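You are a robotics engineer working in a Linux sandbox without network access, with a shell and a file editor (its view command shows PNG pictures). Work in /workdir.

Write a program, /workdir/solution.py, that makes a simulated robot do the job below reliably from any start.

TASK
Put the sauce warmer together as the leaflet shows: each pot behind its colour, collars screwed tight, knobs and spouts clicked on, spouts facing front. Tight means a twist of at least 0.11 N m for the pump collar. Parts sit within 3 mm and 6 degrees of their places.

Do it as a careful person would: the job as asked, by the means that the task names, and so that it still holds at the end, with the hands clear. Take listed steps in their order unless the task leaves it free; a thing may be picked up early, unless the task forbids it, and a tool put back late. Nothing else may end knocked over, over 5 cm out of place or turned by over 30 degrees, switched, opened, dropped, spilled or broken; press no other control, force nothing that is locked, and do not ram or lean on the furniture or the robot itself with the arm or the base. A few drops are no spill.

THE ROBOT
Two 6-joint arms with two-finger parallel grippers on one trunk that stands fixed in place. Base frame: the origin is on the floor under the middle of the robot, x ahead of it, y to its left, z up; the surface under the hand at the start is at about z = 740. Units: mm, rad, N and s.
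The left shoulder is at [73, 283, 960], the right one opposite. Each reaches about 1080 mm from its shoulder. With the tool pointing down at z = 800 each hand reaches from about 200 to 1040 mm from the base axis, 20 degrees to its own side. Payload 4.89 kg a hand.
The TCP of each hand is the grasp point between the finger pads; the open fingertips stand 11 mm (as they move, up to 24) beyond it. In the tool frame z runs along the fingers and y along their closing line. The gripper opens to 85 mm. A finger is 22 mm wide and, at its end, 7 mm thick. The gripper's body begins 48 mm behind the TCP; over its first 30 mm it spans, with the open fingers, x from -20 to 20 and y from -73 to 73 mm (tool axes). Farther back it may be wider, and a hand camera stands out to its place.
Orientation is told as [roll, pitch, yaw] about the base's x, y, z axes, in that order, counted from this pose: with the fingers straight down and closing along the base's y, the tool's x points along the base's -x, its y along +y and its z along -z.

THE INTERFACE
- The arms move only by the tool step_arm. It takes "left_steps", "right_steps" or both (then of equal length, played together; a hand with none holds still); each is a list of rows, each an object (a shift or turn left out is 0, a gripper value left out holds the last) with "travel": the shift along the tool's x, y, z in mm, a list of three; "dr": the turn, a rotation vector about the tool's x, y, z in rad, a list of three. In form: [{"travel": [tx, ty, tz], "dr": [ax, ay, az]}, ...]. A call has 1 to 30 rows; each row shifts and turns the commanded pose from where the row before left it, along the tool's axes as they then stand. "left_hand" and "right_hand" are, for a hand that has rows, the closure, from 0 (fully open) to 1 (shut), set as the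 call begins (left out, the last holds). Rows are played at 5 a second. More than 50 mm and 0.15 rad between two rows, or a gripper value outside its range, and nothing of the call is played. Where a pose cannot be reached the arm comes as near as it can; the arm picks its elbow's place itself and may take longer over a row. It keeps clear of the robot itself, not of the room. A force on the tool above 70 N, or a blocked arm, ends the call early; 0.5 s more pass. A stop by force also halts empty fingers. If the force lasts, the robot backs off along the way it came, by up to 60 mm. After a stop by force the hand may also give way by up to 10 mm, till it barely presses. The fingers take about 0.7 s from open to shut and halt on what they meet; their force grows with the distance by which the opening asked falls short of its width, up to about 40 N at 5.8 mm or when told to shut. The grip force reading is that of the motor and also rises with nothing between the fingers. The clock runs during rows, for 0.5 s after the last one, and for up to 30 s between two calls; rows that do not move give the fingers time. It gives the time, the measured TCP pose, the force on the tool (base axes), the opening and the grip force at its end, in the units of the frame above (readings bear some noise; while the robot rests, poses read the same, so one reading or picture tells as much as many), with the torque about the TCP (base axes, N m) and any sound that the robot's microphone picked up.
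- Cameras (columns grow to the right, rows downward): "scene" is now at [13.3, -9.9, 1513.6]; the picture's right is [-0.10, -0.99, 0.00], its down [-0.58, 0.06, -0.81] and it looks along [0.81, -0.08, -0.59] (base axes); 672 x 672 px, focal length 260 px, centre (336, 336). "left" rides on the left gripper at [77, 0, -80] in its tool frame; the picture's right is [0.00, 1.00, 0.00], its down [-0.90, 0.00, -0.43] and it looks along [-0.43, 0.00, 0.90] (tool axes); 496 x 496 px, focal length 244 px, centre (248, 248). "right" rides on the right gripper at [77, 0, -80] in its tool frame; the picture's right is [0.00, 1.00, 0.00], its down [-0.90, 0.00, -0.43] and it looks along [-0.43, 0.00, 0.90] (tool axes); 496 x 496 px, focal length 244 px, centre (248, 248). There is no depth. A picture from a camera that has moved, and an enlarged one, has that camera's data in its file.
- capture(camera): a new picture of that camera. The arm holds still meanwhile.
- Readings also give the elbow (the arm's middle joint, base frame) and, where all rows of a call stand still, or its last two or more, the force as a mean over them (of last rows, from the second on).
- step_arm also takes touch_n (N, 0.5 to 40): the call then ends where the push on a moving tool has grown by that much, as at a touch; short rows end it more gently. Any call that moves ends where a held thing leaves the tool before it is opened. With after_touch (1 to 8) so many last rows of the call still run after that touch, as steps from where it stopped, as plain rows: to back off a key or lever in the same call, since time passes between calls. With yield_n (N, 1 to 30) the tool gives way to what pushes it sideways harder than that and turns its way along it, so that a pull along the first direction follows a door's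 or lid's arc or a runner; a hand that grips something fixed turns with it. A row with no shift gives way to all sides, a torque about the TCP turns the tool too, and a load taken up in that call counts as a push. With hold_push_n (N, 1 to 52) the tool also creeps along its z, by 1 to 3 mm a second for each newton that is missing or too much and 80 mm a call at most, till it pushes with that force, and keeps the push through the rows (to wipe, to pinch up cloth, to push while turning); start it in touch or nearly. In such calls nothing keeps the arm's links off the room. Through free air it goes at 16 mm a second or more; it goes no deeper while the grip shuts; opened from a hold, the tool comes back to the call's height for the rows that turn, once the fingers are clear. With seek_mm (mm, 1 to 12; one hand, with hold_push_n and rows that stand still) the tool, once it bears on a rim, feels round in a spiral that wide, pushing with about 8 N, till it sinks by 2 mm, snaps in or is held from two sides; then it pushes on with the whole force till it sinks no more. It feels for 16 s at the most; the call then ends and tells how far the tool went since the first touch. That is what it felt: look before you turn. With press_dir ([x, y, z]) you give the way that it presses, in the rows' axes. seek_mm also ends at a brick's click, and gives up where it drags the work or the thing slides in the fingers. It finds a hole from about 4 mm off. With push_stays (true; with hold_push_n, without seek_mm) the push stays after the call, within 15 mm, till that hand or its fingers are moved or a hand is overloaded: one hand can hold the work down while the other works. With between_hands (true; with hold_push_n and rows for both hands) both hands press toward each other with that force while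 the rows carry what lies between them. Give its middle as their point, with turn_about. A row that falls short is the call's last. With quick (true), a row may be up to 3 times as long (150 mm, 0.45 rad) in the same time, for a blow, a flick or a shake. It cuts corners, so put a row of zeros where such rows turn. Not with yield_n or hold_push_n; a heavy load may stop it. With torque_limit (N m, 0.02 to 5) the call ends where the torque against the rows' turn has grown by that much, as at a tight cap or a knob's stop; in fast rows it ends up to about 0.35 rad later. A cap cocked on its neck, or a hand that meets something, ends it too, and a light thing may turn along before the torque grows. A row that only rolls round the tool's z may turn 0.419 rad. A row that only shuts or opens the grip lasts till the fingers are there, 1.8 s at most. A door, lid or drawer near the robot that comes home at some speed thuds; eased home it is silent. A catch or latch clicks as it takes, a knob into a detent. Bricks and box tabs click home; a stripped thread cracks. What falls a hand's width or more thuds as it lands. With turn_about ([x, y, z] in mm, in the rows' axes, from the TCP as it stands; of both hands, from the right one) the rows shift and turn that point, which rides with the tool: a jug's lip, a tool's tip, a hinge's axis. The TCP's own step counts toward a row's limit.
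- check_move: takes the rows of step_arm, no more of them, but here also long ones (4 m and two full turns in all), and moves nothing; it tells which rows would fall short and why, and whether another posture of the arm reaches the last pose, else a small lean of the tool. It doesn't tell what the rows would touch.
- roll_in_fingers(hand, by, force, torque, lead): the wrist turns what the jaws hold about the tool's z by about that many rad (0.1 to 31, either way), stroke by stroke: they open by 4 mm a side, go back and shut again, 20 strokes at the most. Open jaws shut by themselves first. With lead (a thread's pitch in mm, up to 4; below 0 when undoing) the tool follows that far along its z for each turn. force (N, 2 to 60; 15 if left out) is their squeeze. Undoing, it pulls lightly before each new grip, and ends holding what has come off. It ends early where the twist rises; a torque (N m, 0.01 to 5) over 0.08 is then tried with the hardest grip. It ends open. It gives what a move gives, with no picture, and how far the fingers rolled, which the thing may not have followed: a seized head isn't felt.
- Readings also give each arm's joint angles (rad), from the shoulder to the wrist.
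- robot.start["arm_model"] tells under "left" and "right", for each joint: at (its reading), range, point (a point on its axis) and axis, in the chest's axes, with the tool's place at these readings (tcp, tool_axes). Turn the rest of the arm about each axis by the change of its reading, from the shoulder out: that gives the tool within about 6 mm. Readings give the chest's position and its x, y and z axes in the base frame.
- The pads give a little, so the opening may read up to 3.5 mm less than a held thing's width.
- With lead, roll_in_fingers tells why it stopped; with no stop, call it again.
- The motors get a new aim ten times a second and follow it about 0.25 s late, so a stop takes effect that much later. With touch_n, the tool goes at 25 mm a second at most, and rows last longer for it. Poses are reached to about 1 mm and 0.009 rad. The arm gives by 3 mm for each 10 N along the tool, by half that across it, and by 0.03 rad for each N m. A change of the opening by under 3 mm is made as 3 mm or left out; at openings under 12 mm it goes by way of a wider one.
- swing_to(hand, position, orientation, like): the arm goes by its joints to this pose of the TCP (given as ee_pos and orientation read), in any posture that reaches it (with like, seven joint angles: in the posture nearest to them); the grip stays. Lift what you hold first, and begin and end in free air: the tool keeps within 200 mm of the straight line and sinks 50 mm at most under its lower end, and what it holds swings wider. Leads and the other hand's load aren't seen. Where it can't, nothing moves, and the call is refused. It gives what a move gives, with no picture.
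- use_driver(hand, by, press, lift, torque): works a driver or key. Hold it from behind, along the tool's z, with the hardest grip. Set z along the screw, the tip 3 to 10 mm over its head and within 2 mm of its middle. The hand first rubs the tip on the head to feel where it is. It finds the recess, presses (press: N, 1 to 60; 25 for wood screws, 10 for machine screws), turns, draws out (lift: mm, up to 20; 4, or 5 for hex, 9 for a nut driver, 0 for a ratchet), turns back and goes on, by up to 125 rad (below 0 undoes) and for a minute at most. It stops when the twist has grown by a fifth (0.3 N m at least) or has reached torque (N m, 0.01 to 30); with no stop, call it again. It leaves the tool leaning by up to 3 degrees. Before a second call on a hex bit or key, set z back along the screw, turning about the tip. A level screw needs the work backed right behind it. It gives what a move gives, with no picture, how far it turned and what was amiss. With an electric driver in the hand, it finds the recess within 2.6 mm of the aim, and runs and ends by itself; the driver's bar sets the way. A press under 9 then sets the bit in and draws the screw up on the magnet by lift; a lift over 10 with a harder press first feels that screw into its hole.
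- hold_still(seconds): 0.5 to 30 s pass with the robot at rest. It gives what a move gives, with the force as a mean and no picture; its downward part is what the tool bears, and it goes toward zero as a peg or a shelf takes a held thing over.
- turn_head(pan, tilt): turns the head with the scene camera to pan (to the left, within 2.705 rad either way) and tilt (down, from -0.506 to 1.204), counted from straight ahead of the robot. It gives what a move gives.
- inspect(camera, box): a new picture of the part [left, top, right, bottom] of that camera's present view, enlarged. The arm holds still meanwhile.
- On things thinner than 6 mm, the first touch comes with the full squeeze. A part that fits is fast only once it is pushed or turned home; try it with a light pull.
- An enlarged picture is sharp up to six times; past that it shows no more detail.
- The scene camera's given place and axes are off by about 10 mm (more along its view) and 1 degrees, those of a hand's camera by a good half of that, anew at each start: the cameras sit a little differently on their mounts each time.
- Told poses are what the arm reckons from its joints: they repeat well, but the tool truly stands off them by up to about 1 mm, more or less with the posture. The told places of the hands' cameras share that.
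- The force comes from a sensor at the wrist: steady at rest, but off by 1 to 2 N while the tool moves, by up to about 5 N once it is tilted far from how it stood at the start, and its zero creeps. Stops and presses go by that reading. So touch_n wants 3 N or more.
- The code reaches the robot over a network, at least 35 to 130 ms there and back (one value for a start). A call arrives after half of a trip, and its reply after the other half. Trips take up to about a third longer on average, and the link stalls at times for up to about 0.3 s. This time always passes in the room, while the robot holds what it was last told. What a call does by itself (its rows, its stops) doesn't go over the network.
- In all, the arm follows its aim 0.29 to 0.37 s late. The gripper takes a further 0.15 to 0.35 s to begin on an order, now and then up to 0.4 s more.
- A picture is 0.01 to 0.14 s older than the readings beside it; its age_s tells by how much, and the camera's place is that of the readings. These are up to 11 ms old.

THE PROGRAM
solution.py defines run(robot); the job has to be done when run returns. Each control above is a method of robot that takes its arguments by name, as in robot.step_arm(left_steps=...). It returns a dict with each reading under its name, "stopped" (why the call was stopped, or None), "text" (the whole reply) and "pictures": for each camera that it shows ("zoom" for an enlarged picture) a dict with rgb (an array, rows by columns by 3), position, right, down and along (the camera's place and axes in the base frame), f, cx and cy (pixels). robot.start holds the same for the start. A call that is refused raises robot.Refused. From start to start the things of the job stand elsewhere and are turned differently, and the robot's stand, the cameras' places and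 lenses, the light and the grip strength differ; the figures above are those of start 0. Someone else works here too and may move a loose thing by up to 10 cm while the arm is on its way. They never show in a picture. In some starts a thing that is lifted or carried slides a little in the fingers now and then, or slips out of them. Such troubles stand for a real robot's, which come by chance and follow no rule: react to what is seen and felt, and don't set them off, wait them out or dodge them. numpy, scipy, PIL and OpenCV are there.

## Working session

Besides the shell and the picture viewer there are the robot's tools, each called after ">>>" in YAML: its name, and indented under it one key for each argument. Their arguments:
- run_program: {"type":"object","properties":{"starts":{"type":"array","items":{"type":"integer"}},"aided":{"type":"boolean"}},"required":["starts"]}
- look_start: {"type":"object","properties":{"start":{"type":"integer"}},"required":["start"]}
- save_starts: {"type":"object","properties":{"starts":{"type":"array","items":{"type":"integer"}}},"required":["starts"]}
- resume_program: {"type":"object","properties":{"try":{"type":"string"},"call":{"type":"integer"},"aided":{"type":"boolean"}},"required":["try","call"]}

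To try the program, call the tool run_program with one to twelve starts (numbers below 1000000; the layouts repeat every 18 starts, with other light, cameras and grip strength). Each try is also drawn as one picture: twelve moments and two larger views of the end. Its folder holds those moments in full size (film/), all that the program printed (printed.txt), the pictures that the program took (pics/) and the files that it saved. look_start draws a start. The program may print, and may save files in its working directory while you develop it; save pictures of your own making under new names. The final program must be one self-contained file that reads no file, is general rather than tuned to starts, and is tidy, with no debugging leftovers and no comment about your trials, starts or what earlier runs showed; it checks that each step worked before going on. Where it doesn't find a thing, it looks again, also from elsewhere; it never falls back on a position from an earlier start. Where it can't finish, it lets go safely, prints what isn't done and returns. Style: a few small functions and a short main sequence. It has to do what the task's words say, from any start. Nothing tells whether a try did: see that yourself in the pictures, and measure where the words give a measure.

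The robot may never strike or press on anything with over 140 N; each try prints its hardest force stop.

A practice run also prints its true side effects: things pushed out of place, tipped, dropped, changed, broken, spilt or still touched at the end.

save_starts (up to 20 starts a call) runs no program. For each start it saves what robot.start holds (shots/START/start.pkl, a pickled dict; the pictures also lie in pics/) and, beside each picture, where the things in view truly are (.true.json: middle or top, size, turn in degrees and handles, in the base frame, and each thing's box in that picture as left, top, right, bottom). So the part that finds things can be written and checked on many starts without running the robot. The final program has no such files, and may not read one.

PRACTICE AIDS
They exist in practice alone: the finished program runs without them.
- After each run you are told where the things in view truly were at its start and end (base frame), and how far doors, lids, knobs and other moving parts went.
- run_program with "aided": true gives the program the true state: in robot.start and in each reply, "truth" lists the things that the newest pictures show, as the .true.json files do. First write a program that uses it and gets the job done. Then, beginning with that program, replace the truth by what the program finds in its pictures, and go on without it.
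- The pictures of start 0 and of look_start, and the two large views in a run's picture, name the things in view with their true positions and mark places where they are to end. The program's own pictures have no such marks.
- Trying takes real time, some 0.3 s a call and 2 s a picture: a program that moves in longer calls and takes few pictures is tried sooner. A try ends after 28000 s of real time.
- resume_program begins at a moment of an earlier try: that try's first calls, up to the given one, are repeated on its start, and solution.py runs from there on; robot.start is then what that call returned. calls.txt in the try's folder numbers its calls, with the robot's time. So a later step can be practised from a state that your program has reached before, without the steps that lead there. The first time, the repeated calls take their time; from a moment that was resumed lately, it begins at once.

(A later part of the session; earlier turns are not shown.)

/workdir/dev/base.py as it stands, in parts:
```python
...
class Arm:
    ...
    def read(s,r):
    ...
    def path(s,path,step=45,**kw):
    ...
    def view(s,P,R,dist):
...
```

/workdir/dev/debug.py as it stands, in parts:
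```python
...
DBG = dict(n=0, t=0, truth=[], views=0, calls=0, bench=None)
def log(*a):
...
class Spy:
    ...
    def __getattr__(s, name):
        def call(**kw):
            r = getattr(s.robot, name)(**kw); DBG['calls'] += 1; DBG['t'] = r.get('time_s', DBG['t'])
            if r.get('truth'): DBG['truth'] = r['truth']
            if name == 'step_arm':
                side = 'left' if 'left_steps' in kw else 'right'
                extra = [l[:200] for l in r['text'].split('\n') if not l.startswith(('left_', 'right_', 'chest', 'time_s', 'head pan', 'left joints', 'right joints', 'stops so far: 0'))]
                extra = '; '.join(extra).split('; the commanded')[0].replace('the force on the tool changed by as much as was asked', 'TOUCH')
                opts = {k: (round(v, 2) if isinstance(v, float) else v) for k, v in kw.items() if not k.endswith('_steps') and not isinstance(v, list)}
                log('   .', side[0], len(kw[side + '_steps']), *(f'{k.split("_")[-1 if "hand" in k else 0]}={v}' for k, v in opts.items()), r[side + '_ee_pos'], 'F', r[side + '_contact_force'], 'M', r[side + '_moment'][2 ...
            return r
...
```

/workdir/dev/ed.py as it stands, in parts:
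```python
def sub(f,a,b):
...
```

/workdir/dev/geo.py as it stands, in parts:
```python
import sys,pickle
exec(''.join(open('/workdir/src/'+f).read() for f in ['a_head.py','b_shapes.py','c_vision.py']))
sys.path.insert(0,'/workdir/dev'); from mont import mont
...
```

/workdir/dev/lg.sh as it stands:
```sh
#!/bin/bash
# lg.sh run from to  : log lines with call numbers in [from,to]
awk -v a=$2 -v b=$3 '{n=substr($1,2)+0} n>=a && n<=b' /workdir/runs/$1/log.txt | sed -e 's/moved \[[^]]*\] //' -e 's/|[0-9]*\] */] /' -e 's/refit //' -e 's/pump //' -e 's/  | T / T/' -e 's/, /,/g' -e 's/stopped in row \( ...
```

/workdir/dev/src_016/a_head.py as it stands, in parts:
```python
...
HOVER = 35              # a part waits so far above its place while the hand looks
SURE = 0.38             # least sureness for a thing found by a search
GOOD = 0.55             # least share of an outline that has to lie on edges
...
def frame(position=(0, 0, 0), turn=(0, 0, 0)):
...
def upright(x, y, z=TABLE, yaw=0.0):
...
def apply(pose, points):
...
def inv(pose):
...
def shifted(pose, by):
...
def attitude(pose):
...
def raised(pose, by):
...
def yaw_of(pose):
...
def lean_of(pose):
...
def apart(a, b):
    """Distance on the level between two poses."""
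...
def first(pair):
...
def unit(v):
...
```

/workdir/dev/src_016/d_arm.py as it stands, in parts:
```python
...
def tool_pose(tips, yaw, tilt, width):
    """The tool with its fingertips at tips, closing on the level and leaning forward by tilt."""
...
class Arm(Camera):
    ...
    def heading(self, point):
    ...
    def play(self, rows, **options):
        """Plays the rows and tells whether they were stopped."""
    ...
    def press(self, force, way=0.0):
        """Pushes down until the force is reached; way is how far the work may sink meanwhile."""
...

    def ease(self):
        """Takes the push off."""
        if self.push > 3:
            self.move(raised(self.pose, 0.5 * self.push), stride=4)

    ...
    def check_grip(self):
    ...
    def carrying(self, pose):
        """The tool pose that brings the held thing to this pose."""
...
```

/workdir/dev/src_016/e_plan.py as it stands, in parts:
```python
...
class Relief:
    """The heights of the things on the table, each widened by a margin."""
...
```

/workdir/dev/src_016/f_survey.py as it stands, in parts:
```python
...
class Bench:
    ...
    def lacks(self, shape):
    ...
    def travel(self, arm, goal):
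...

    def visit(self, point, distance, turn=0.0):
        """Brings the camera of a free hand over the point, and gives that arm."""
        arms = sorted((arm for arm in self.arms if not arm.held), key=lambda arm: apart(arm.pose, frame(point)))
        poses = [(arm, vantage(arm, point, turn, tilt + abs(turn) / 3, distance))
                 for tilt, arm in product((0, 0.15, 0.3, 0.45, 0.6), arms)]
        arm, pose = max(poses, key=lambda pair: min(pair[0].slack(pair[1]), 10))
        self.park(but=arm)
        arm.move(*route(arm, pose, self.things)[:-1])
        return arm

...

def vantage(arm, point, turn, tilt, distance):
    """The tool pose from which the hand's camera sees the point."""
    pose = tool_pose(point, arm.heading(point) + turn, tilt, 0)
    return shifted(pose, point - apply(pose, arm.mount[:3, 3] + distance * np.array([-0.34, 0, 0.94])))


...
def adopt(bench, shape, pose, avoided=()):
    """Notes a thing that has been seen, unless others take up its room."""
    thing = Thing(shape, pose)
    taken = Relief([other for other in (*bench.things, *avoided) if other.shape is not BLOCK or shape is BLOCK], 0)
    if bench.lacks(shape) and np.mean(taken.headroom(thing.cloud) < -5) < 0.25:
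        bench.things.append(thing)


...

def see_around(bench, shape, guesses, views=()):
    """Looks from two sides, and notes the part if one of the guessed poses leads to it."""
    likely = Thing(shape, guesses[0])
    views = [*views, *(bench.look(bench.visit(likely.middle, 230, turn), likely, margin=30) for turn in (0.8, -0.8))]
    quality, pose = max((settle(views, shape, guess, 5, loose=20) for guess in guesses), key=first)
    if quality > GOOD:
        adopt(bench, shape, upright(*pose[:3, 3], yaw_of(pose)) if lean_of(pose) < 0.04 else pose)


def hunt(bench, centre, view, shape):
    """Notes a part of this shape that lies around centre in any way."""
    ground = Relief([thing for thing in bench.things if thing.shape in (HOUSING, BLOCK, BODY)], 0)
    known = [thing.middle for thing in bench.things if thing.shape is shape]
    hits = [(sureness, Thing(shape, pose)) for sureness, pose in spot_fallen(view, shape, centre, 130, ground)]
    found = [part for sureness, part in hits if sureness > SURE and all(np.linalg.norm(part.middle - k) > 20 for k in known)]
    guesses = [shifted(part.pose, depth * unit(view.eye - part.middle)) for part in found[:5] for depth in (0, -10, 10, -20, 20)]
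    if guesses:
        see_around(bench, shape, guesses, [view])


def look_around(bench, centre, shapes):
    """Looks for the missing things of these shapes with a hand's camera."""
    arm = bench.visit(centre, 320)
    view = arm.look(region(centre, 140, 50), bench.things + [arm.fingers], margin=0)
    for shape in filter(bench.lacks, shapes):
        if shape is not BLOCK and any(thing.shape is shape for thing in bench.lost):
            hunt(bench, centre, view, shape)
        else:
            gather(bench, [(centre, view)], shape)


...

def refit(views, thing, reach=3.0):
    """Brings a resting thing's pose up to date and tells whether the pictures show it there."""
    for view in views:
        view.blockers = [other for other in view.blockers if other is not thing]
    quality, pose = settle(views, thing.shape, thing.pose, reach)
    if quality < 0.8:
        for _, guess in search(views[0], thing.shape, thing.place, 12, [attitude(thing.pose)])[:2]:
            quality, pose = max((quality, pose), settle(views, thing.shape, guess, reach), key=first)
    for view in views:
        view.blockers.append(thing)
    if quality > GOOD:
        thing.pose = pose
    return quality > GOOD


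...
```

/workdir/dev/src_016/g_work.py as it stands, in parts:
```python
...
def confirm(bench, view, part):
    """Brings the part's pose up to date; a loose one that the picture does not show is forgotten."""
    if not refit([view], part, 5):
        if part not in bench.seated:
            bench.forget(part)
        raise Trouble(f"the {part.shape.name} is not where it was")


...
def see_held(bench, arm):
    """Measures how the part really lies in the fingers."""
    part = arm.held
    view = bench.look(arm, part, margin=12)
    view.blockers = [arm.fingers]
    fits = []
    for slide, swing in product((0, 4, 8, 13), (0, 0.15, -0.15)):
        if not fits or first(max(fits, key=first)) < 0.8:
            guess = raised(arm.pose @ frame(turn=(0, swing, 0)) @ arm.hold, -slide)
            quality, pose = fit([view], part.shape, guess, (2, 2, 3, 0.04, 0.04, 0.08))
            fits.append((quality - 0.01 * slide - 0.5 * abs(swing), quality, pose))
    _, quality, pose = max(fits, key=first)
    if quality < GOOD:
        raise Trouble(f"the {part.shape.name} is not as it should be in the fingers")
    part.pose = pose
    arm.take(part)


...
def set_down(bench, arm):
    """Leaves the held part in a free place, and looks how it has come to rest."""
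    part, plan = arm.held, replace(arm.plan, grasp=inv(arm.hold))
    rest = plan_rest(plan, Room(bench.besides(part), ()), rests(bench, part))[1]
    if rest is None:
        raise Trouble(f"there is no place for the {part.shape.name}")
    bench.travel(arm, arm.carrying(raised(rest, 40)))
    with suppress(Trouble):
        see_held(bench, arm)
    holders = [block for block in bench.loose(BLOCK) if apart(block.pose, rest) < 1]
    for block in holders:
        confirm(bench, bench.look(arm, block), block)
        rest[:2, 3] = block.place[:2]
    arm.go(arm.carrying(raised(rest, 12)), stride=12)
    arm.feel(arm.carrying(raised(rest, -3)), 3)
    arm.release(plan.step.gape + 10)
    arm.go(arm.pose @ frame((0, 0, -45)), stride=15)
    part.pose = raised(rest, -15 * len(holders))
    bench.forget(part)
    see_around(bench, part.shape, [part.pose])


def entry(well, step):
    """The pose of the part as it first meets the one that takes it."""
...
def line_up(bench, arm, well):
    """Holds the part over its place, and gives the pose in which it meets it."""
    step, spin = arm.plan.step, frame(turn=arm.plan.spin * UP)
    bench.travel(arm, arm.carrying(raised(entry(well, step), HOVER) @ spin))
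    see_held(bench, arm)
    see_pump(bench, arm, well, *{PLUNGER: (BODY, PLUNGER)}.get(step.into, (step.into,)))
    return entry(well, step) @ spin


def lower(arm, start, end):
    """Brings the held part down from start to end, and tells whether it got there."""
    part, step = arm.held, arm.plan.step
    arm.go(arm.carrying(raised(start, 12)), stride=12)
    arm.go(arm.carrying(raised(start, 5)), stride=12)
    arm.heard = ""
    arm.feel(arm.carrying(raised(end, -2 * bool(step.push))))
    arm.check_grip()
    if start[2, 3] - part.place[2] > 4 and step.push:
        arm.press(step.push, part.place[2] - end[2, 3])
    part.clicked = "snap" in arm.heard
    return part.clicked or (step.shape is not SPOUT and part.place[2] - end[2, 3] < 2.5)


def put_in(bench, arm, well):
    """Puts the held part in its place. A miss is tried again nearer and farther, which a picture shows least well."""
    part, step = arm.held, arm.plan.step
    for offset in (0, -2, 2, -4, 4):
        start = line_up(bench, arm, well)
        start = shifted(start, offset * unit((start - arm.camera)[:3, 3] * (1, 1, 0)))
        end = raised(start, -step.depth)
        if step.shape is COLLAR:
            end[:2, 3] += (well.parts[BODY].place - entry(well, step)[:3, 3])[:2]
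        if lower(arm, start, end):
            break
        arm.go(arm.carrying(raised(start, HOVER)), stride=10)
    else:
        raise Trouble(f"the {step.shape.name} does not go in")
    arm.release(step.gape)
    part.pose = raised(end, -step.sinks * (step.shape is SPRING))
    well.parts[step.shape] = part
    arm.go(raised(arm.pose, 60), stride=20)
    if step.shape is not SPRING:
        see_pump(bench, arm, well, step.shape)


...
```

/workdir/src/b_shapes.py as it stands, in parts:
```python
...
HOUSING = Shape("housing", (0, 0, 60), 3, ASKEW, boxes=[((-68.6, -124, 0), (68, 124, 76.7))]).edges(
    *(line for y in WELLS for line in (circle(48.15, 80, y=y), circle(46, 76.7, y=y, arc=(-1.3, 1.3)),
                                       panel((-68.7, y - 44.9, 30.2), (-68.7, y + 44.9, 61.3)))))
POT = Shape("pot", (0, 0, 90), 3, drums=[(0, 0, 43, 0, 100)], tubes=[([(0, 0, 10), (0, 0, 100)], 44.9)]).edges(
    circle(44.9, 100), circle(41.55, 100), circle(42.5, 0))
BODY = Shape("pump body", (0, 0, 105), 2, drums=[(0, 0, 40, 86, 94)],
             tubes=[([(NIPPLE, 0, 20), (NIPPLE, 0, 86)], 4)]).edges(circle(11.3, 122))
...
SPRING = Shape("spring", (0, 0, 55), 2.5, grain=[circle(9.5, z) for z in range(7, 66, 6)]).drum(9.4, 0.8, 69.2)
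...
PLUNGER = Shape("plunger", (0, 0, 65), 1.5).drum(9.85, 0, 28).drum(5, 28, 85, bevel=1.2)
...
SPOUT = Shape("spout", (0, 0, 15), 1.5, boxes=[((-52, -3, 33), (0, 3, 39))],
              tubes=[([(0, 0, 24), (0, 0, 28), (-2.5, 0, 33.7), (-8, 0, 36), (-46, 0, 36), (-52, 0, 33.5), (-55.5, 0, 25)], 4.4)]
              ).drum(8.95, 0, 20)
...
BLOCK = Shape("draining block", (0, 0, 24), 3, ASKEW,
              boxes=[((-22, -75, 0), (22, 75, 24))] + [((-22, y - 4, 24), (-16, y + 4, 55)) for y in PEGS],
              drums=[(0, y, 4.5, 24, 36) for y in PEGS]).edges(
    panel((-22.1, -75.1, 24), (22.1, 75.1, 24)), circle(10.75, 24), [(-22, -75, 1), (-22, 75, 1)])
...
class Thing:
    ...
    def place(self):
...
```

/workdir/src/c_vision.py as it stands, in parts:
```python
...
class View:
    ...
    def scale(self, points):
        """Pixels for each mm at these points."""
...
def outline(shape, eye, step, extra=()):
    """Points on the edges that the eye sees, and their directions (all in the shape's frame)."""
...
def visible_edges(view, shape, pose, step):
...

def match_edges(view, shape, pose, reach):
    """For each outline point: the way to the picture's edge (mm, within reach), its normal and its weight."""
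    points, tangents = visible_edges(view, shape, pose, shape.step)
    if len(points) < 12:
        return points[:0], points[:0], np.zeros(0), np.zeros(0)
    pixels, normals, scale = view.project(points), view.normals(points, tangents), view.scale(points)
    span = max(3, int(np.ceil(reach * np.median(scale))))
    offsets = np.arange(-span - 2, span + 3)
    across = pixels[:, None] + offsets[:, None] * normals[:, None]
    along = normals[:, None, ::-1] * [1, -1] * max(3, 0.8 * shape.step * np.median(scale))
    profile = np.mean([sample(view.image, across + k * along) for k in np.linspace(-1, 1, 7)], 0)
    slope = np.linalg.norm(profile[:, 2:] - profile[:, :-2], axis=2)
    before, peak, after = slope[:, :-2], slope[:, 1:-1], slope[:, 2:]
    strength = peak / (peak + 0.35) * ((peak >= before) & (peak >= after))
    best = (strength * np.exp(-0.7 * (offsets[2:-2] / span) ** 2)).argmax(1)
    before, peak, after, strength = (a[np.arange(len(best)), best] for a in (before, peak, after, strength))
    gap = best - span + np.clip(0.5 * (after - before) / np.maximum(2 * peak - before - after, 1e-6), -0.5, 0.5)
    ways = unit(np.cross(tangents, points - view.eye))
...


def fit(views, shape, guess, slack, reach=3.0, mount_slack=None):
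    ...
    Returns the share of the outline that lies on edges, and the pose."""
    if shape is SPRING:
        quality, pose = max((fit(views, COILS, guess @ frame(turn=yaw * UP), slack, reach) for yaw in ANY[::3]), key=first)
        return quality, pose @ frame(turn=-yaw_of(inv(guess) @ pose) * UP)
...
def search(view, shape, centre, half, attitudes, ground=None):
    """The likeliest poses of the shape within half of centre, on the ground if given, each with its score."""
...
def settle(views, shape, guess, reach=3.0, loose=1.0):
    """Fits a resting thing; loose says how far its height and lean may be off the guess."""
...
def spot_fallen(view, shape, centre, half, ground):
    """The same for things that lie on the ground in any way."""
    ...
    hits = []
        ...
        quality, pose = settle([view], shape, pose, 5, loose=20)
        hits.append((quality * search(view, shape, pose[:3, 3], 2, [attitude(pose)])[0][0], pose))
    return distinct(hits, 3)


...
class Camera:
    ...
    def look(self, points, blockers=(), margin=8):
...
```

```bash
cd /workdir; cat > dev/e1.py <<'EOF'
import sys; sys.path.insert(0,'dev')
from ed import sub
B,C,D,E,F,G='b_shapes.py','c_vision.py','d_arm.py','e_plan.py','f_survey.py','g_work.py'
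sub(C,'''    if shape is SPRING:
''','''    if shape is SPRING and views[-1].scale(guess[:3, 3]) > 2.5:
''')
sub(C,'''def match_edges(''','''def exposure(views, shape, pose):
    """Whether the pictures could show enough of the shape's outline, from 0 to 1."""
    shares = [len(visible_edges(view, shape, pose, 3)[0]) / len(outline(shape, apply(inv(pose), view.eye), 3)[0]) for view in views]
    return min(1, np.mean(shares) / 0.6)


def match_edges(''')
sub(C,'''        hits.append((quality * search(view, shape, pose[:3, 3], 2, [attitude(pose)])[0][0], pose))
''','''        score = search(view, shape, pose[:3, 3], 2, [attitude(pose)])[0][0]
        hits.append((quality * score * exposure([view], shape, pose), pose))
''')
sub(F,'''    def visit(self, point, distance, turn=0.0):''','''    def visit(self, point, distance, turn=0.0, aim=0.35):''')
sub(F,'vantage(arm, point, turn, tilt + abs(turn) / 3, distance))','vantage(arm, point, turn, tilt + abs(turn) / 3, distance, aim))')
sub(F,'''def vantage(arm, point, turn, tilt, distance):
    """The tool pose from which the hand's camera sees the point."""
    pose = tool_pose(point, arm.heading(point) + turn, tilt, 0)
    return shifted(pose, point - apply(pose, arm.mount[:3, 3] + distance * np.array([-0.34, 0, 0.94])))
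''','''def vantage(arm, point, turn, tilt, distance, aim=0.35):
    """The tool pose from which the hand's camera sees the point; a small aim keeps the fingers out of the picture."""
    pose = tool_pose(point, arm.heading(point) + turn, tilt + 0.35 - aim, 0)
    return shifted(pose, point - apply(pose, arm.mount[:3, 3] + distance * np.array([-np.sin(aim), 0, np.cos(aim)])))
''')
sub(F,'arm = bench.visit(centre, 320)','arm = bench.visit(centre, 320, aim=0.1)')
sub(F,'if other.shape is not BLOCK or shape is BLOCK], 0)','if other.shape is not BLOCK or shape not in (PLUNGER, SPOUT)], 0)')
s=open('src/'+F).read(); a=s.index('def see_around'); b=s.index('def look_around')
s=s[:a]+'''def see_around(bench, shape, guesses, views=()):
    """Looks from two sides, and notes the part if one of the guessed poses leads to it."""
    likely = Thing(shape, guesses[0])
    views = [*views, *(bench.look(bench.visit(likely.middle, 230, turn), likely, margin=30) for turn in (0.8, -0.8))]
    fits = [settle(views, shape, guess, 5, loose=20) for guess in guesses]
    quality, pose = max(((quality * exposure(views, shape, pose), pose) for quality, pose in fits), key=first)
    if quality > GOOD:
        adopt(bench, shape, upright(*pose[:3, 3], yaw_of(pose)) if lean_of(pose) < 0.04 else pose)


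def hunt(bench, centre, view, shape):
    """Notes a part of this shape that lies around centre in any way."""
    ground = Relief([thing for thing in bench.things if thing.shape in (HOUSING, BLOCK, BODY)], 0)
    found = [Thing(shape, pose) for sureness, pose in spot_fallen(view, shape, centre, 130, ground) if sureness > SURE]
    done = [thing.middle for thing in bench.things if thing.shape is shape]
    for _ in range(3):
        found = [part for part in found if all(np.linalg.norm(part.middle - place) > 25 for place in done)]
        if found and bench.lacks(shape):
            done.append(found[0].middle)
            alike = [part for part in found if np.linalg.norm(part.middle - done[-1]) <= 25][:5]
            guesses = [shifted(part.pose, depth * unit(view.eye - part.middle)) for part in alike for depth in (0, -10, 10, -20, 20)]
            see_around(bench, shape, guesses, [view])


'''+s[b:]
open('src/'+F,'w').write(s)
sub(F,'def refit(views, thing, reach=3.0):','def refit(views, thing):')
sub(F,'''    quality, pose = settle(views, thing.shape, thing.pose, reach)
    if quality < 0.8:
        for _, guess in search(views[0], thing.shape, thing.place, 12, [attitude(thing.pose)])[:2]:
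            quality, pose = max((quality, pose), settle(views, thing.shape, guess, reach), key=first)
''','''    fits = [settle(views, thing.shape, thing.pose, reach) for reach in (2, 5)]
    if max(map(first, fits)) < 0.8:
        guesses = search(views[0], thing.shape, thing.place, 12, [attitude(thing.pose)])[:2]
        fits += [settle(views, thing.shape, guess) for _, guess in guesses]
    quality, pose = max(fits, key=lambda hit: first(hit) - 0.015 * apart(hit[1], thing.pose))
''')
sub(G,'refit([view], part, 5)','refit([view], part)')
sub(G,'''    see_around(bench, part.shape, [part.pose])''','''    see_around(bench, part.shape, [part.pose @ frame(turn=(0, -lean, 0)) for lean in (0, 0.15, 0.3)])''')
sub(G,'''    bench.travel(arm, arm.carrying(raised(entry(well, step), HOVER) @ spin))
''','''    aside = frame((0, 18 * arm.sign * (step.shape is SPOUT), HOVER))    # the spout would hide the nipple
    bench.travel(arm, arm.carrying(entry(well, step) @ aside @ spin))
''')
sub(G,'''    if start[2, 3] - part.place[2] > 4 and step.push:
        arm.press(step.push, part.place[2] - end[2, 3])
''','''    if start[2, 3] - part.place[2] < 4:
        arm.seek()
        arm.check_grip()
    if start[2, 3] - part.place[2] > 4 and step.push:
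        arm.press(step.push, part.place[2] - end[2, 3])
''')
sub(G,'for offset in (0, -2, 2, -4, 4):','for offset in (0, -3, 3):')
sub(D,'''    def ease(self):''','''    def seek(self):
        """Feels round for the opening on whose rim the held part bears."""
        self.play([{}] * 3, hold_push_n=8, seek_mm=4, press_dir=(-self.pose[2, :3]).tolist())

    def ease(self):''')
sub(G,'(2, 2, 3, 0.04, 0.04, 0.08))','(2, 2, 3, 0.04, 0.04, 0.08), 2.5)')
sub(G,'first(max(fits, key=first)) < 0.8','first(max(fits, key=first)) < 0.75')
EOF
python3 dev/e1.py
cat > dev/x_offset.py <<'EOF'
_line_up = line_up
def line_up(bench, arm, well):
    p = _line_up(bench, arm, well); key = (arm.plan.step.shape.name, well.name)
    if key in DBG.setdefault('off', set()) or arm.plan.step.shape in (POT, BODY): return p
    DBG['off'].add(key); a = np.random.default_rng().uniform(0, 6.28); o = 3.2 * np.array([np.cos(a), np.sin(a), 0]); log('  OFFSET', o)
    return shifted(p, o)
EOF
sed -i "s/l\[:200\] for l/l[:260] for l/" dev/debug.py
dev/build.sh dev/x_offset.py
```

```text
1471 solution.py
```

>>> run_program:
  starts: [5,17,1,3]
  aided: true

```text
start 5: the program ran to its end; ended at 1328 s after 649 calls; force stops 0; side effects: none; picture: runs/017_start5/film.png
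truly, at the start (base frame, mm): sauce warmer housing middle [822.0, 74.0, 780.0], turned -84.0 degrees; brown sauce pot middle [834.0, -163.0, 790.0], turned -82.0 degrees; pump body middle [930.0, 479.0, 801.0], turned 6.0 degrees; pump spring middle [640.0, 46.0, 775.0], turned -142.0 degrees; plunger middle [775.0, 388.0, 786.0], turned -88.0 degrees; orange sauce pot middle [884.0, 344.0, 790.0], turned -80.0 degrees; pump body middle [979.0, -290.0, 801.0], turned -53.0 degrees; pump spring middle [780.0, -274.0, 775.0], turned -154.0 degrees; plunger middle [726.0, -201.0, 786.0], turned -93.0 degrees; pump collar middle [673.0, 102.0, 748.0], turned -100.0 degrees; spout middle [747.0, 439.0, 785.0], turned -88.0 degrees; pump knob middle [627.0, 213.0, 753.0], turned -99.0 degrees; pump collar middle [698.0, 18.0, 748.0], turned -79.0 degrees; spout middle [697.0, -251.0, 785.0], turned -93.0 degrees; pump knob middle [692.0, -80.0, 753.0], turned -95.0 degrees; draining block middle [726.0, -201.0, 768.0], turned -93.0 degrees
truly, at the end (base frame, mm): sauce warmer housing middle [822.0, 74.0, 780.0], turned -84.0 degrees; brown sauce pot middle [814.0, 133.0, 802.0], turned -66.0 degrees; pump body middle [828.0, 16.0, 819.0], turned -83.0 degrees; pump spring middle [812.0, 133.0, 797.0], turned -111.0 degrees; orange sauce pot middle [828.0, 15.0, 802.0], turned -134.0 degrees; pump body middle [813.0, 133.0, 819.0], turned -82.0 degrees; plunger middle [829.0, 15.0, 874.0], turned -56.0 degrees; pump collar middle [813.0, 133.0, 876.0], turned -103.0 degrees; spout middle [754.0, 125.0, 878.0], turned -83.0 degrees; pump knob middle [814.0, 132.0, 918.0], turned -103.0 degrees; pump collar middle [828.0, 16.0, 876.0], turned -87.0 degrees; spout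 middle [769.0, 9.0, 878.0], turned -84.0 degrees; pump knob middle [829.0, 15.0, 918.0], turned -86.0 degrees
the pump body is not where it was.
the spring does not go in.
the spring does not go in.

start 17: the program ran to its end; ended at 1071 s after 535 calls; force stops 0; side effects: none; picture: runs/017_start17/film.png
truly, at the start (base frame, mm): sauce warmer housing middle [857.0, 148.0, 780.0], turned -94.0 degrees; brown sauce pot middle [889.0, -77.0, 790.0], turned -119.0 degrees; pump body middle [892.0, 563.0, 801.0], turned 60.0 degrees; pump spring middle [962.0, 88.0, 775.0], turned 148.0 degrees; plunger middle [841.0, 387.0, 786.0], turned -90.0 degrees; orange sauce pot middle [932.0, 355.0, 790.0], turned -90.0 degrees; pump body middle [936.0, -276.0, 801.0], turned -81.0 degrees; pump spring middle [1017.0, -78.0, 775.0], turned -44.0 degrees; plunger middle [764.0, -145.0, 786.0], turned -102.0 degrees; pump collar middle [691.0, 165.0, 748.0], turned -75.0 degrees; spout middle [816.0, 439.0, 785.0], turned -90.0 degrees; pump knob middle [718.0, 279.0, 753.0], turned -116.0 degrees; pump collar middle [690.0, 64.0, 748.0], turned -76.0 degrees; spout middle [728.0, -190.0, 785.0], turned -102.0 degrees; pump knob middle [689.0, -6.0, 753.0], turned -77.0 degrees; draining block middle [841.0, 387.0, 768.0], turned -90.0 degrees
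truly, at the end (base frame, mm): sauce warmer housing middle [857.0, 148.0, 780.0], turned -94.0 degrees; brown sauce pot middle [861.0, 208.0, 802.0], turned -108.0 degrees; pump body middle [861.0, 209.0, 819.0], turned -93.0 degrees; pump spring middle [850.0, 89.0, 797.0], turned -113.0 degrees; plunger middle [862.0, 209.0, 874.0], turned -99.0 degrees; orange sauce pot middle [851.0, 88.0, 802.0], turned -68.0 degrees; pump body middle [850.0, 88.0, 819.0], turned -93.0 degrees; pump spring middle [861.0, 209.0, 797.0], turned -8.0 degrees; plunger middle [851.0, 89.0, 874.0], turned -73.0 degrees; pump collar middle [861.0, 209.0, 876.0], turned -78.0 degrees; spout middle [791.0, 92.0, 878.0], turned -95.0 degrees; pump knob middle [851.0, 88.0, 918.0], turned -119.0 degrees; pump collar middle [850.0, 88.0, 876.0], turned -90.0 degrees; spout middle [802.0, 212.0, 878.0], turned -91.0 degrees; pump knob middle [862.0, 209.0, 918.0], turned -66.0 degrees

start 1: the program ran to its end; ended at 922 s after 480 calls; force stops 0; side effects: none; picture: runs/017_start1/film.png
truly, at the start (base frame, mm): sauce warmer housing middle [867.0, 182.0, 780.0], turned -103.0 degrees; brown sauce pot middle [858.0, -41.0, 790.0], turned -93.0 degrees; pump body middle [778.0, 619.0, 801.0], turned 167.0 degrees; pump spring middle [724.0, 163.0, 775.0], turned 110.0 degrees; plunger middle [757.0, 430.0, 786.0], turned -84.0 degrees; orange sauce pot middle [870.0, 441.0, 790.0], turned -73.0 degrees; pump body middle [867.0, -175.0, 801.0], turned -1.0 degrees; pump spring middle [637.0, 127.0, 775.0], turned 64.0 degrees; plunger middle [736.0, -99.0, 786.0], turned -84.0 degrees; pump collar middle [673.0, 278.0, 748.0], turned 54.0 degrees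; spout middle [726.0, 479.0, 785.0], turned -84.0 degrees; pump knob middle [649.0, 365.0, 753.0], turned -113.0 degrees; pump collar middle [641.0, 192.0, 748.0], turned -123.0 degrees; spout middle [716.0, -154.0, 785.0], turned -84.0 degrees; pump knob middle [641.0, -6.0, 753.0], turned -20.0 degrees; draining block middle [736.0, -99.0, 768.0], turned -84.0 degrees
truly, at the end (base frame, mm): sauce warmer housing middle [867.0, 182.0, 780.0], turned -103.0 degrees; brown sauce pot middle [881.0, 240.0, 802.0], turned -88.0 degrees; pump body middle [881.0, 241.0, 819.0], turned -102.0 degrees; pump spring middle [882.0, 240.0, 797.0], turned 121.0 degrees; plunger middle [882.0, 240.0, 874.0], turned -99.0 degrees; orange sauce pot middle [853.0, 122.0, 802.0], turned -101.0 degrees; pump body middle [854.0, 121.0, 819.0], turned -101.0 degrees; pump spring middle [853.0, 121.0, 797.0], turned 76.0 degrees; plunger middle [853.0, 122.0, 874.0], turned -63.0 degrees; pump collar middle [854.0, 121.0, 876.0], turned 43.0 degrees; spout middle [795.0, 132.0, 878.0], turned -100.0 degrees; pump knob middle [882.0, 240.0, 918.0], turned -126.0 degrees; pump collar middle [881.0, 241.0, 876.0], turned -120.0 degrees; spout middle [823.0, 254.0, 878.0], turned -103.0 degrees; pump knob middle [853.0, 121.0, 918.0], turned -18.0 degrees
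the collar does not go in.

start 3: the program ran to its end; ended at 992 s after 498 calls; force stops 0; side effects: none; picture: runs/017_start3/film.png
truly, at the start (base frame, mm): sauce warmer housing middle [861.0, 172.0, 780.0], turned -79.0 degrees; brown sauce pot middle [877.0, -53.0, 790.0], turned 67.0 degrees; pump body middle [907.0, 559.0, 801.0], turned 152.0 degrees; pump spring middle [617.0, 431.0, 775.0], turned -72.0 degrees; plunger middle [794.0, 466.0, 786.0], turned -88.0 degrees; orange sauce pot middle [902.0, 378.0, 790.0], turned -93.0 degrees; pump body middle [746.0, -262.0, 801.0], turned -121.0 degrees; pump spring middle [681.0, -150.0, 775.0], turned 23.0 degrees; plunger middle [756.0, -61.0, 786.0], turned -97.0 degrees; pump collar middle [654.0, 201.0, 748.0], turned -117.0 degrees; spout middle [766.0, 517.0, 785.0], turned -88.0 degrees; pump knob middle [636.0, 262.0, 753.0], turned -80.0 degrees; pump collar middle [633.0, 78.0, 748.0], turned 24.0 degrees; spout middle [724.0, -109.0, 785.0], turned -97.0 degrees; pump knob middle [655.0, 5.0, 753.0], turned -60.0 degrees; draining block middle [756.0, -61.0, 768.0], turned -97.0 degrees
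truly, at the end (base frame, mm): sauce warmer housing middle [862.0, 172.0, 780.0], turned -79.0 degrees; brown sauce pot middle [850.0, 231.0, 802.0], turned 82.0 degrees; pump body middle [851.0, 231.0, 819.0], turned -79.0 degrees; pump spring middle [873.0, 114.0, 797.0], turned -105.0 degrees; plunger middle [850.0, 231.0, 874.0], turned -85.0 degrees; orange sauce pot middle [873.0, 114.0, 802.0], turned -43.0 degrees; pump body middle [873.0, 113.0, 819.0], turned -75.0 degrees; pump spring middle [851.0, 232.0, 797.0], turned 105.0 degrees; plunger middle [873.0, 113.0, 874.0], turned -70.0 degrees; pump collar middle [851.0, 231.0, 876.0], turned -106.0 degrees; spout middle [816.0, 99.0, 878.0], turned -77.0 degrees; pump knob middle [873.0, 113.0, 918.0], turned -83.0 degrees; pump collar middle [873.0, 113.0, 876.0], turned 36.0 degrees; spout middle [792.0, 219.0, 878.0], turned -78.0 degrees; pump knob middle [850.0, 231.0, 918.0], turned -49.0 degrees
```

```bash
cd /workdir; for s in 5 17 1 3; do echo == $s; grep -h '> install\|seek=\|TROUBLE' runs/017_start$s/log.txt | sed -e 's/push=8 seek=4 //' -e 's/|[0-9]*\] */] /' -e 's/, /,/g' -e 's/> install //' | awk '/\] [a-z]+ (left|right)$|body (left|right)$/{h=$2" "$3; next} {print h, $0}' | cut -c1-260; done
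```

```text
== 5
pump body [131] !!! TROUBLE the pump body is not where it was
spring left [194] . l 3 hold=8 seek=4 [813.6,135.2,954.4] F [0.1,-0.4,7.3] M 0.0 w 18.5 the left tool went since the first touch: [3.3,2.3,-1.7]
spring left [202] . l 3 hold=8 seek=4 [814.8,135.5,953.6] F [-0.4,0.9,8.5] M 0.0 w 18.5 the left tool went since the first touch: [4.0,1.1,-1.0]
spring left [210] !!! TROUBLE the spring does not go in
spring left [232] . l 3 hold=8 seek=4 [819.3,133.2,952.1] F [-0.4,1.5,7.6] M 0.01 w 18.5 the left tool went since the first touch: [4.1,0.0,-1.3]
spring left [240] . l 3 hold=8 seek=4 [815.3,136.5,952.4] F [-1.3,2.2,7.9] M 0.02 w 18.5 the left tool went since the first touch: [3.2,1.5,-0.5]
spring left [248] !!! TROUBLE the spring does not go in
plunger right [345] . l 3 hold=8 seek=4 [827.0,11.1,979.0] F [2.8,2.5,8.8] M -0.09 w 9.7 the left tool went since the first touch: [0.8,-3.1,-2.2]
plunger right [353] . l 3 hold=8 seek=4 [821.2,16.6,976.4] F [1.8,0.6,7.2] M -0.06 w 9.7 the left tool went since the first touch: [0.2,-0.3,-2.3]
spout left [571] . l 3 hold=8 seek=4 [778.5,127.2,907.2] F [0.2,0.5,3.3] M 0.01 w 8.8 the left tool went since the first touch: [0.4,1.9,-13.4]; stopped in row 3 (left hand): it sank and bears again,or is held from two sides
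spout right [593] . r 3 hold=8 seek=4 [792.5,9.6,906.5] F [1.8,1.2,6.7] M 0.02 w 8.8 the right tool went since the first touch: [0.6,0.0,-0.7]
knob left [614] . l 3 hold=8 seek=4 [810.2,130.4,946.7] F [1.6,0.7,9.6] M 0.0 w 33.2 the left tool went since the first touch: [-0.1,-0.7,-0.1]
knob right [642] . l 3 hold=8 seek=4 [824.5,15.6,936.2] F [2.4,1.8,7.6] M -0.02 w 33.6 the left tool went since the first touch: [-0.5,-0.5,-0.2]
== 17
spring left [187] . r 3 hold=8 seek=4 [851.4,197.4,952.5] F [-5.0,-2.9,5.7] M 0.06 w 18.2 the right tool went since the first touch: [1.8,3.9,-3.5]
plunger right [269] . l 3 hold=8 seek=4 [848.4,88.0,915.7] F [1.2,0.1,8.2] M -0.04 w 9.6 the left tool went since the first touch: [-2.1,-3.1,-0.8]
spout left [466] . l 3 hold=8 seek=4 [817.8,213.0,908.8] F [0.0,0.7,0.8] M -0.04 w 9.0 the left tool went since the first touch: [-2.7,0.1,-13.6]; stopped in row 3 (left hand): it sank and bears again,or is held from two sides
spout right [486] . l 3 hold=8 seek=4 [816.2,88.4,907.0] F [-0.5,0.5,1.3] M -0.02 w 9.0 the left tool went since the first touch: [-2.3,1.6,-13.6]; stopped in row 3 (left hand): it sank and bears again,or is held from two sides
knob left [507] . l 3 hold=8 seek=4 [859.6,210.6,934.3] F [0.1,0.5,6.9] M -0.02 w 33.6 the left tool went since the first touch: [0.0,-0.5,-0.2]
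knob right [528] . l 3 hold=8 seek=4 [847.6,89.3,936.8] F [0.1,0.8,1.5] M -0.01 w 33.3 the left tool went since the first touch: [-2.9,-1.3,-10.5]; stopped in row 3 (left hand): it sank and bears again,or is held from two sides
== 1
spring right [160] . l 3 hold=8 seek=4 [850.5,123.1,904.6] F [-0.4,0.2,1.4] M 0.01 w 18.9 the left tool went since the first touch: [0.1,-4.5,-53.4]; stopped in row 3 (left hand): it sank and bears again,or is held from two sides
collar left [233] !!! TROUBLE the collar does not go in
spout right [431] . l 3 hold=8 seek=4 [821.1,132.2,908.1] F [-0.1,0.1,1.6] M 0.01 w 8.7 the left tool went since the first touch: [0.6,-2.1,-13.6]; stopped in row 3 (left hand): it sank and bears again,or is held from two sides
knob left [452] . l 3 hold=8 seek=4 [881.4,241.2,935.2] F [-0.9,0.5,1.5] M 0.0 w 33.5 the left tool went since the first touch: [2.7,1.4,-10.3]; stopped in row 3 (left hand): it sank and bears again,or is held from two sides
knob right [473] . l 3 hold=8 seek=4 [852.3,121.2,935.7] F [-1.4,3.1,7.4] M 0.01 w 33.2 the left tool went since the first touch: [-1.2,-0.6,0.0]
== 3
spring right [170] . l 3 hold=8 seek=4 [870.5,115.3,904.0] F [-0.1,0.3,0.5] M 0.01 w 18.3 the left tool went since the first touch: [-1.4,-1.3,-52.7]; stopped in row 3 (left hand): it sank and bears again,or is held from two sides
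plunger left [188] . l 3 hold=8 seek=4 [854.3,234.9,956.0] F [1.5,-2.5,1.3] M 0.05 w 9.9 the left tool went since the first touch: [4.7,-1.3,-5.4]
plunger left [197] . l 3 hold=8 seek=4 [843.7,238.6,960.0] F [-2.0,-1.5,7.6] M 0.0 w 9.6 the left tool went since the first touch: [-2.2,3.7,-0.5]
spout left [429] . l 3 hold=8 seek=4 [810.5,223.7,908.1] F [0.1,0.4,1.3] M 0.01 w 8.7 the left tool went since the first touch: [-0.3,-3.2,-13.6]; stopped in row 3 (left hand): it sank and bears again,or is held from two sides
spout right [449] . l 3 hold=8 seek=4 [839.9,103.8,906.2] F [0.5,0.8,1.3] M 0.02 w 8.7 the left tool went since the first touch: [-2.5,1.3,-13.5]; stopped in row 3 (left hand): it sank and bears again,or is held from two sides
knob left [470] . l 3 hold=8 seek=4 [851.4,231.9,934.7] F [0.7,0.4,7.3] M 0.02 w 33.6 the left tool went since the first touch: [-0.1,1.0,-0.1]
knob right [491] . l 3 hold=8 seek=4 [870.6,113.1,935.3] F [0.8,0.5,7.6] M 0.02 w 33.6 the left tool went since the first touch: [-1.7,3.2,-1.0]
```

```bash
cd /workdir; dev/lg.sh 017_start5 184 214 150 | grep -v TRUTH; echo; dev/lg.sh 017_start5 588 597 150; echo;  dev/lg.sh 017_start5 610 618 150; echo; dev/lg.sh 017_start1 200 233 150
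```

```text
[184] . l 2 [640.7,46.2,847.9] F [0.1,0.7,0.3] M 0.01 w 41.6 
[185] . l 12 touch=4 [640.6,45.8,816.3] F [-0.1,0.2,0.6] M 0.02 w 41.6 
[186] . l 1 hand=1.0 [640.6,45.8,816.3] F [0.0,0.5,0.8] M 0.01 w 18.9 
[187] . l 4 [640.0,45.7,845.8] F [0.0,0.8,-0.2] M -0.01 w 18.9 
[188] . l 14 [813.1,134.1,991.4] F [-0.3,0.6,-0.2] M 0.0 w 18.9 
[189] see_held spring 67 (812.4,134.3,915.1 y-128.7 l0.6) q0.86 Td(0.5,0.7,-0.3) y-45 l1
[190] body 68 (813.0,134.0,757.6 y6.3 l0.2) q0.89 Td(0.0,0.2,-0.4) y6 l0
[190] OFFSET [-3.16 -0.49  0.  ]
[191] . l 3 [810.3,133.6,968.5] F [0.2,0.4,0.6] M 0.01 w 18.9 
[192] . l 2 [810.5,132.9,960.8] F [-0.5,0.6,0.6] M 0.02 w 18.9 
[193] . l 19 touch=4 [810.4,132.7,956.2] F [-0.1,0.2,1.3] M 0.01 w 18.9 row4 TOUCH
[194] . l 3 hold=8 seek=4 [813.6,135.2,954.4] F [0.1,-0.4,7.3] M 0.0 w 18.5 the left tool went since the first touch: [3.3,2.3,-1.7]
[195] . l 5 [810.0,133.1,987.6] F [0.2,0.6,-0.4] M -0.01 w 18.5 
[196] . l 6 [813.7,133.2,990.3] F [-0.2,0.5,-0.3] M -0.01 w 18.5 
[197] see_held spring 69 (822.4,128.1,901.7 y-39.9 l8.3) q0.75 Td(7.4,-3.9,-15.0) y-38 l7
[198] body 70 (812.7,133.1,757.6 y6.0 l0.2) q0.86 Td(-0.3,0.3,-0.4) y6 l0
[199] . l 3 [810.6,134.6,968.6] F [-0.2,0.7,0.1] M 0.0 w 18.5 
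[200] . l 2 [810.4,134.4,961.5] F [0.1,0.6,0.6] M 0.02 w 18.5 
[201] . l 20 touch=4 [810.3,134.3,954.7] F [-0.2,0.4,1.7] M 0.02 w 18.5 row5 TOUCH
[202] . l 3 hold=8 seek=4 [814.8,135.5,953.6] F [-0.4,0.9,8.5] M 0.0 w 18.5 the left tool went since the first touch: [4.0,1.1,-1.0]
[203] . l 5 [809.6,134.3,987.9] F [0.4,0.9,-0.3] M -0.02 w 18.5 
[204] . l 6 [813.9,133.5,990.8] F [-0.1,0.7,-0.6] M -0.02 w 18.5 
[205] see_held spring 71 (824.3,130.5,910.4 y-83.1 l8.9) q0.74 Td(8.3,-1.7,-7.4) y-38 l6
[206] body 72 (814.8,134.9,757.6 y4.8 l0.2) q0.88 Td(-0.2,0.0,-0.4) y5 l0
[207] . l 3 [817.9,132.6,967.6] F [0.0,0.8,0.7] M 0.01 w 18.5 
[208] . l 2 [818.0,132.5,961.1] F [0.1,0.7,0.3] M 0.01 w 18.5 
[209] . l 20 touch=4 [818.2,132.5,924.9] F [0.5,0.2,-1.4] M 0.0 w 18.5 row15 TOUCH
[210] . l 8 [817.8,133.4,991.6] F [0.0,1.0,-0.2] M -0.01 w 18.5 
[210] !!! TROUBLE the spring does not go in
[210] > back_off 
[211] . l 5 [817.6,133.1,1031.1] F [0.3,0.5,-0.6] M -0.01 w 18.5 
[212] . l 22 [381.0,601.1,1053.7] F [0.8,0.0,-0.1] M 0.0 w 18.5 
[213] > review 
[214] housing 73 (822.1,73.6,740.3 y6.3 l0.1) q0.99 Td(-0.0,-0.4,-1.3) y6 l0

[588] see_held spout 185 (794.3,-6.6,908.4 y6.0 l0.8) q0.82 Td(-0.9,0.5,0.1) y6 l1
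[589] body 186 (827.3,14.2,758.0 y6.5 l0.1) q0.89 Td(-0.7,0.2,-0.0) y6 l0
[589] OFFSET [-2.37 -2.15  0.  ]
[590] . r 4 [791.1,8.6,931.1] F [0.5,0.1,-0.6] M 0.04 w 8.8 
[591] . r 2 [792.2,8.7,925.1] F [0.4,0.4,-0.4] M 0.04 w 8.8 
[592] . r 9 touch=4 [791.6,9.0,920.2] F [0.3,0.0,-0.7] M 0.03 w 8.8 row4 TOUCH
[593] . r 3 hold=8 seek=4 [792.5,9.6,906.5] F [1.8,1.2,6.7] M 0.02 w 8.8 the right tool went since the first touch: [0.6,0.0,-0.7]
[594] . r 16 touch=32 [794.6,10.4,904.8] F [0.2,0.8,2.6] M 0.03 w 8.8 heard: snap; row16 TOUCH
[595] . r 1 hand=0.67 [794.7,10.5,903.7] F [0.7,0.1,-0.4] M 0.02 w 27.9 
[596] . r 5 [794.6,10.5,963.9] F [0.4,0.2,-0.8] M 0.01 w 27.9 
[597] spout 187 (796.1,10.3,857.2 y5.5 l0.0) q0.92 Td(-0.2,-0.1,-1.3) y5 l0
[597] > install knob left
[597] > pick_up left cost 0.4 tilt 0.00 world -0.00 w34 at [ 0. -0.  5.] yaw -0.25 spin -0.26 (627.0,212.9,739.9 y0.4 l0.2)

[610] body 191 (813.3,132.1,757.7 y6.1 l0.3) q0.83 Td(0.2,0.4,-0.3) y7 l0
[610] plunger 192 (813.1,132.9,831.6 y-23.6 l0.2) q0.98 Td(0.2,0.0,0.1) y-18 l0
[610] OFFSET [-2.97 -1.2   0.  ]
[611] . l 3 [810.4,131.3,960.0] F [1.1,0.5,1.5] M 0.01 w 33.2 
[612] . l 2 [810.6,131.3,951.8] F [0.5,0.3,1.2] M 0.02 w 33.2 
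[613] . l 8 touch=4 [810.1,131.0,947.3] F [0.9,0.5,2.7] M 0.02 w 33.2 row5 TOUCH
[614] . l 3 hold=8 seek=4 [810.2,130.4,946.7] F [1.6,0.7,9.6] M 0.0 w 33.2 the left tool went since the first touch: [-0.1,-0.7,-0.1]
[615] . l 5 [809.4,131.4,977.6] F [0.5,0.6,0.8] M -0.01 w 33.2 
[616] . l 6 [813.7,132.8,982.6] F [0.5,0.6,0.6] M -0.01 w 33.2 
[617] see_held knob 193 (813.9,133.5,951.9 y-9.0 l0.1) q0.93 Td(-0.1,0.5,-0.5) y-14 l0
[618] body 194 (813.7,132.8,757.6 y6.8 l0.3) q0.86 Td(-0.4,0.1,-0.4) y8 l0
[618] plunger 195 (813.1,132.9,831.7 y-23.7 l0.2) q0.98 Td(0.1,1.0,0.2) y-11 l0

[200] plunger 57 (852.2,120.7,831.6 y17.0 l0.0) q0.97 Td(0.2,0.7,0.1) y17 l0
[200] > install collar left
[200] > pick_up left cost 0.4 tilt 0.00 world 0.00 w38 at [ 0. -0.  2.] yaw -0.26 spin 0.26 (641.5,192.5,740.0 y0.0 l0.0)
[201] . l 1 hand=0.36 [849.3,122.4,974.9] F [0.0,0.1,-0.4] M -0.01 w 54.2 
[202] . l 13 [642.0,192.4,852.4] F [-0.1,0.0,-0.1] M 0.0 w 54.2 
[203] collar 58 (641.3,192.8,740.0 y0.1 l0.0) q0.98 Td(0.3,0.8,-0.0) y-33 l0
[204] . l 4 [641.3,193.2,792.6] F [-0.5,0.3,0.0] M 0.01 w 54.2 
[205] collar 59 (641.4,192.5,739.9 y-0.1 l0.0) q0.99 Td(0.4,0.5,-0.1) y-33 l0
[206] . l 2 [641.3,192.3,792.3] F [-0.2,0.0,0.1] M 0.01 w 54.2 
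[207] . l 10 touch=4 [641.7,192.4,766.1] F [-0.2,-0.1,0.0] M 0.01 w 54.2 
[208] . l 1 hand=1.0 [641.7,192.4,766.3] F [0.1,0.1,0.4] M 0.01 w 38.1 
[209] . l 4 [641.4,192.9,796.7] F [-0.1,-0.1,-1.4] M -0.01 w 38.1 
[210] . l 16 [881.0,242.9,976.9] F [-1.0,0.0,-0.3] M 0.0 w 38.1 
[211] see_held collar 60 (880.9,242.7,950.4 y2.3 l0.4) q0.92 Td(0.8,0.7,-0.6) y-31 l0
[212] body 61 (881.5,241.9,757.7 y-13.1 l0.1) q0.86 Td(0.6,0.8,-0.3) y-13 l0
[212] plunger 62 (880.9,242.2,831.6 y-13.0 l0.0) q0.98 Td(-0.1,1.2,0.1) y-13 l0
[212] OFFSET [-3.18 -0.35  0.  ]
[213] . l 3 [878.6,241.5,955.8] F [0.4,0.3,-0.3] M 0.0 w 38.1 
[214] . l 2 [877.9,242.4,948.5] F [-0.4,0.1,-0.1] M 0.01 w 38.1 
[215] . l 18 touch=4 [878.0,242.2,930.9] F [0.1,-0.2,0.9] M 0.01 w 38.1 row8 TOUCH
[216] . l 25 touch=6 [878.4,242.1,930.9] F [-0.5,0.1,1.6] M 0.01 w 38.1 row5 TOUCH
[217] . l 6 [877.5,242.5,977.6] F [-0.2,0.0,-0.7] M 0.0 w 38.1 
[218] . l 6 [880.9,241.9,978.1] F [-0.4,0.3,-0.5] M 0.0 w 38.1 
[219] see_held collar 63 (880.6,241.9,951.5 y1.8 l0.4) q0.93 Td(0.6,0.9,-0.5) y-31 l1
[220] body 64 (881.2,242.0,757.6 y-13.0 l0.1) q0.84 Td(0.3,0.9,-0.4) y-13 l0
[220] plunger 65 (880.8,242.2,831.7 y-13.0 l0.0) q1.00 Td(-0.2,1.1,0.2) y-13 l0
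[221] . l 3 [879.1,242.7,955.7] F [0.2,0.0,-0.2] M 0.02 w 38.1 
[222] . l 2 [877.9,243.6,947.8] F [-0.3,0.3,-0.5] M 0.02 w 38.1 
[223] . l 18 touch=4 [878.2,243.4,931.0] F [-0.3,-0.3,0.5] M 0.01 w 38.1 row8 TOUCH
[224] . l 25 touch=6 [878.6,243.3,931.0] F [-0.3,0.0,0.9] M 0.0 w 38.1 row5 TOUCH
[225] . l 6 [877.8,242.9,977.7] F [0.1,0.0,-1.3] M 0.0 w 38.1 
[226] . l 6 [881.1,242.4,978.0] F [-0.5,-0.7,-0.2] M 0.01 w 38.1 
[227] see_held collar 66 (880.8,242.2,951.4 y1.8 l0.2) q0.91 Td(0.8,0.2,-0.6) y-31 l0
[228] body 67 (881.4,241.9,757.7 y-13.0 l0.1) q0.85 Td(0.5,0.8,-0.3) y-13 l0
[228] plunger 68 (881.0,242.0,831.7 y-12.9 l0.0) q0.88 Td(0.1,1.0,0.2) y-13 l0
[229] . l 3 [884.0,241.5,955.9] F [-0.1,-0.1,-0.1] M 0.01 w 38.1 
[230] . l 2 [884.9,241.6,948.4] F [-0.2,-0.4,-0.5] M 0.01 w 38.1 
[231] . l 18 touch=4 [885.1,240.7,931.0] F [0.0,0.3,0.8] M 0.02 w 38.1 row8 TOUCH
[232] . l 25 touch=6 [885.1,240.7,931.0] F [-0.4,0.0,1.3] M 0.01 w 38.1 row5 TOUCH
[233] . l 6 [883.5,241.6,978.2] F [0.0,0.0,-1.1] M 0.0 w 38.1 
[233] !!! TROUBLE the collar does not go in
[233] > back_off 
```

```bash
cd /workdir; for s in 5 17 1 3; do grep -h -B1 'seek=' runs/017_start$s/log.txt | grep -v '^--' | awk -F'[|\\]]' 'NR%2==1{t=$2; next} {printf "%ds ", $2-t; n=index($0,"touch:"); print $1, substr($0,n,60)}'; done | paste - - | cut -c1-200
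```

```text
17s [194 touch: [3.3, 2.3, -1.7]	17s [202 touch: [4.0, 1.1, -1.0]
18s [232 touch: [4.1, 0.0, -1.3]	17s [240 touch: [3.2, 1.5, -0.5]
17s [345 touch: [0.8, -3.1, -2.2]	17s [353 touch: [0.2, -0.3, -2.3]
4s [571 touch: [0.4, 1.9, -13.4]; stopped in row 3 (left hand): it s	18s [593 touch: [0.6, 0.0, -0.7]
18s [614 touch: [-0.1, -0.7, -0.1]	18s [642 touch: [-0.5, -0.5, -0.2]
17s [187 touch: [1.8, 3.9, -3.5]	20s [269 touch: [-2.1, -3.1, -0.8]
6s [466 touch: [-2.7, 0.1, -13.6]; stopped in row 3 (left hand): it 	6s [486 touch: [-2.3, 1.6, -13.6]; stopped in row 3 (left hand): it 
18s [507 touch: [0.0, -0.5, -0.2]	8s [528 touch: [-2.9, -1.3, -10.5]; stopped in row 3 (left hand): it
10s [160 touch: [0.1, -4.5, -53.4]; stopped in row 3 (left hand): it 	5s [431 touch: [0.6, -2.1, -13.6]; stopped in row 3 (left hand): it 
7s [452 touch: [2.7, 1.4, -10.3]; stopped in row 3 (left hand): it s	18s [473 touch: [-1.2, -0.6, 0.0]
7s [170 touch: [-1.4, -1.3, -52.7]; stopped in row 3 (left hand): it	17s [188 touch: [4.7, -1.3, -5.4]
18s [197 touch: [-2.2, 3.7, -0.5]	5s [429 touch: [-0.3, -3.2, -13.6]; stopped in row 3 (left hand): it
7s [449 touch: [-2.5, 1.3, -13.5]; stopped in row 3 (left hand): it 	17s [470 touch: [-0.1, 1.0, -0.1]
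18s [491 touch: [-1.7, 3.2, -1.0]	
```

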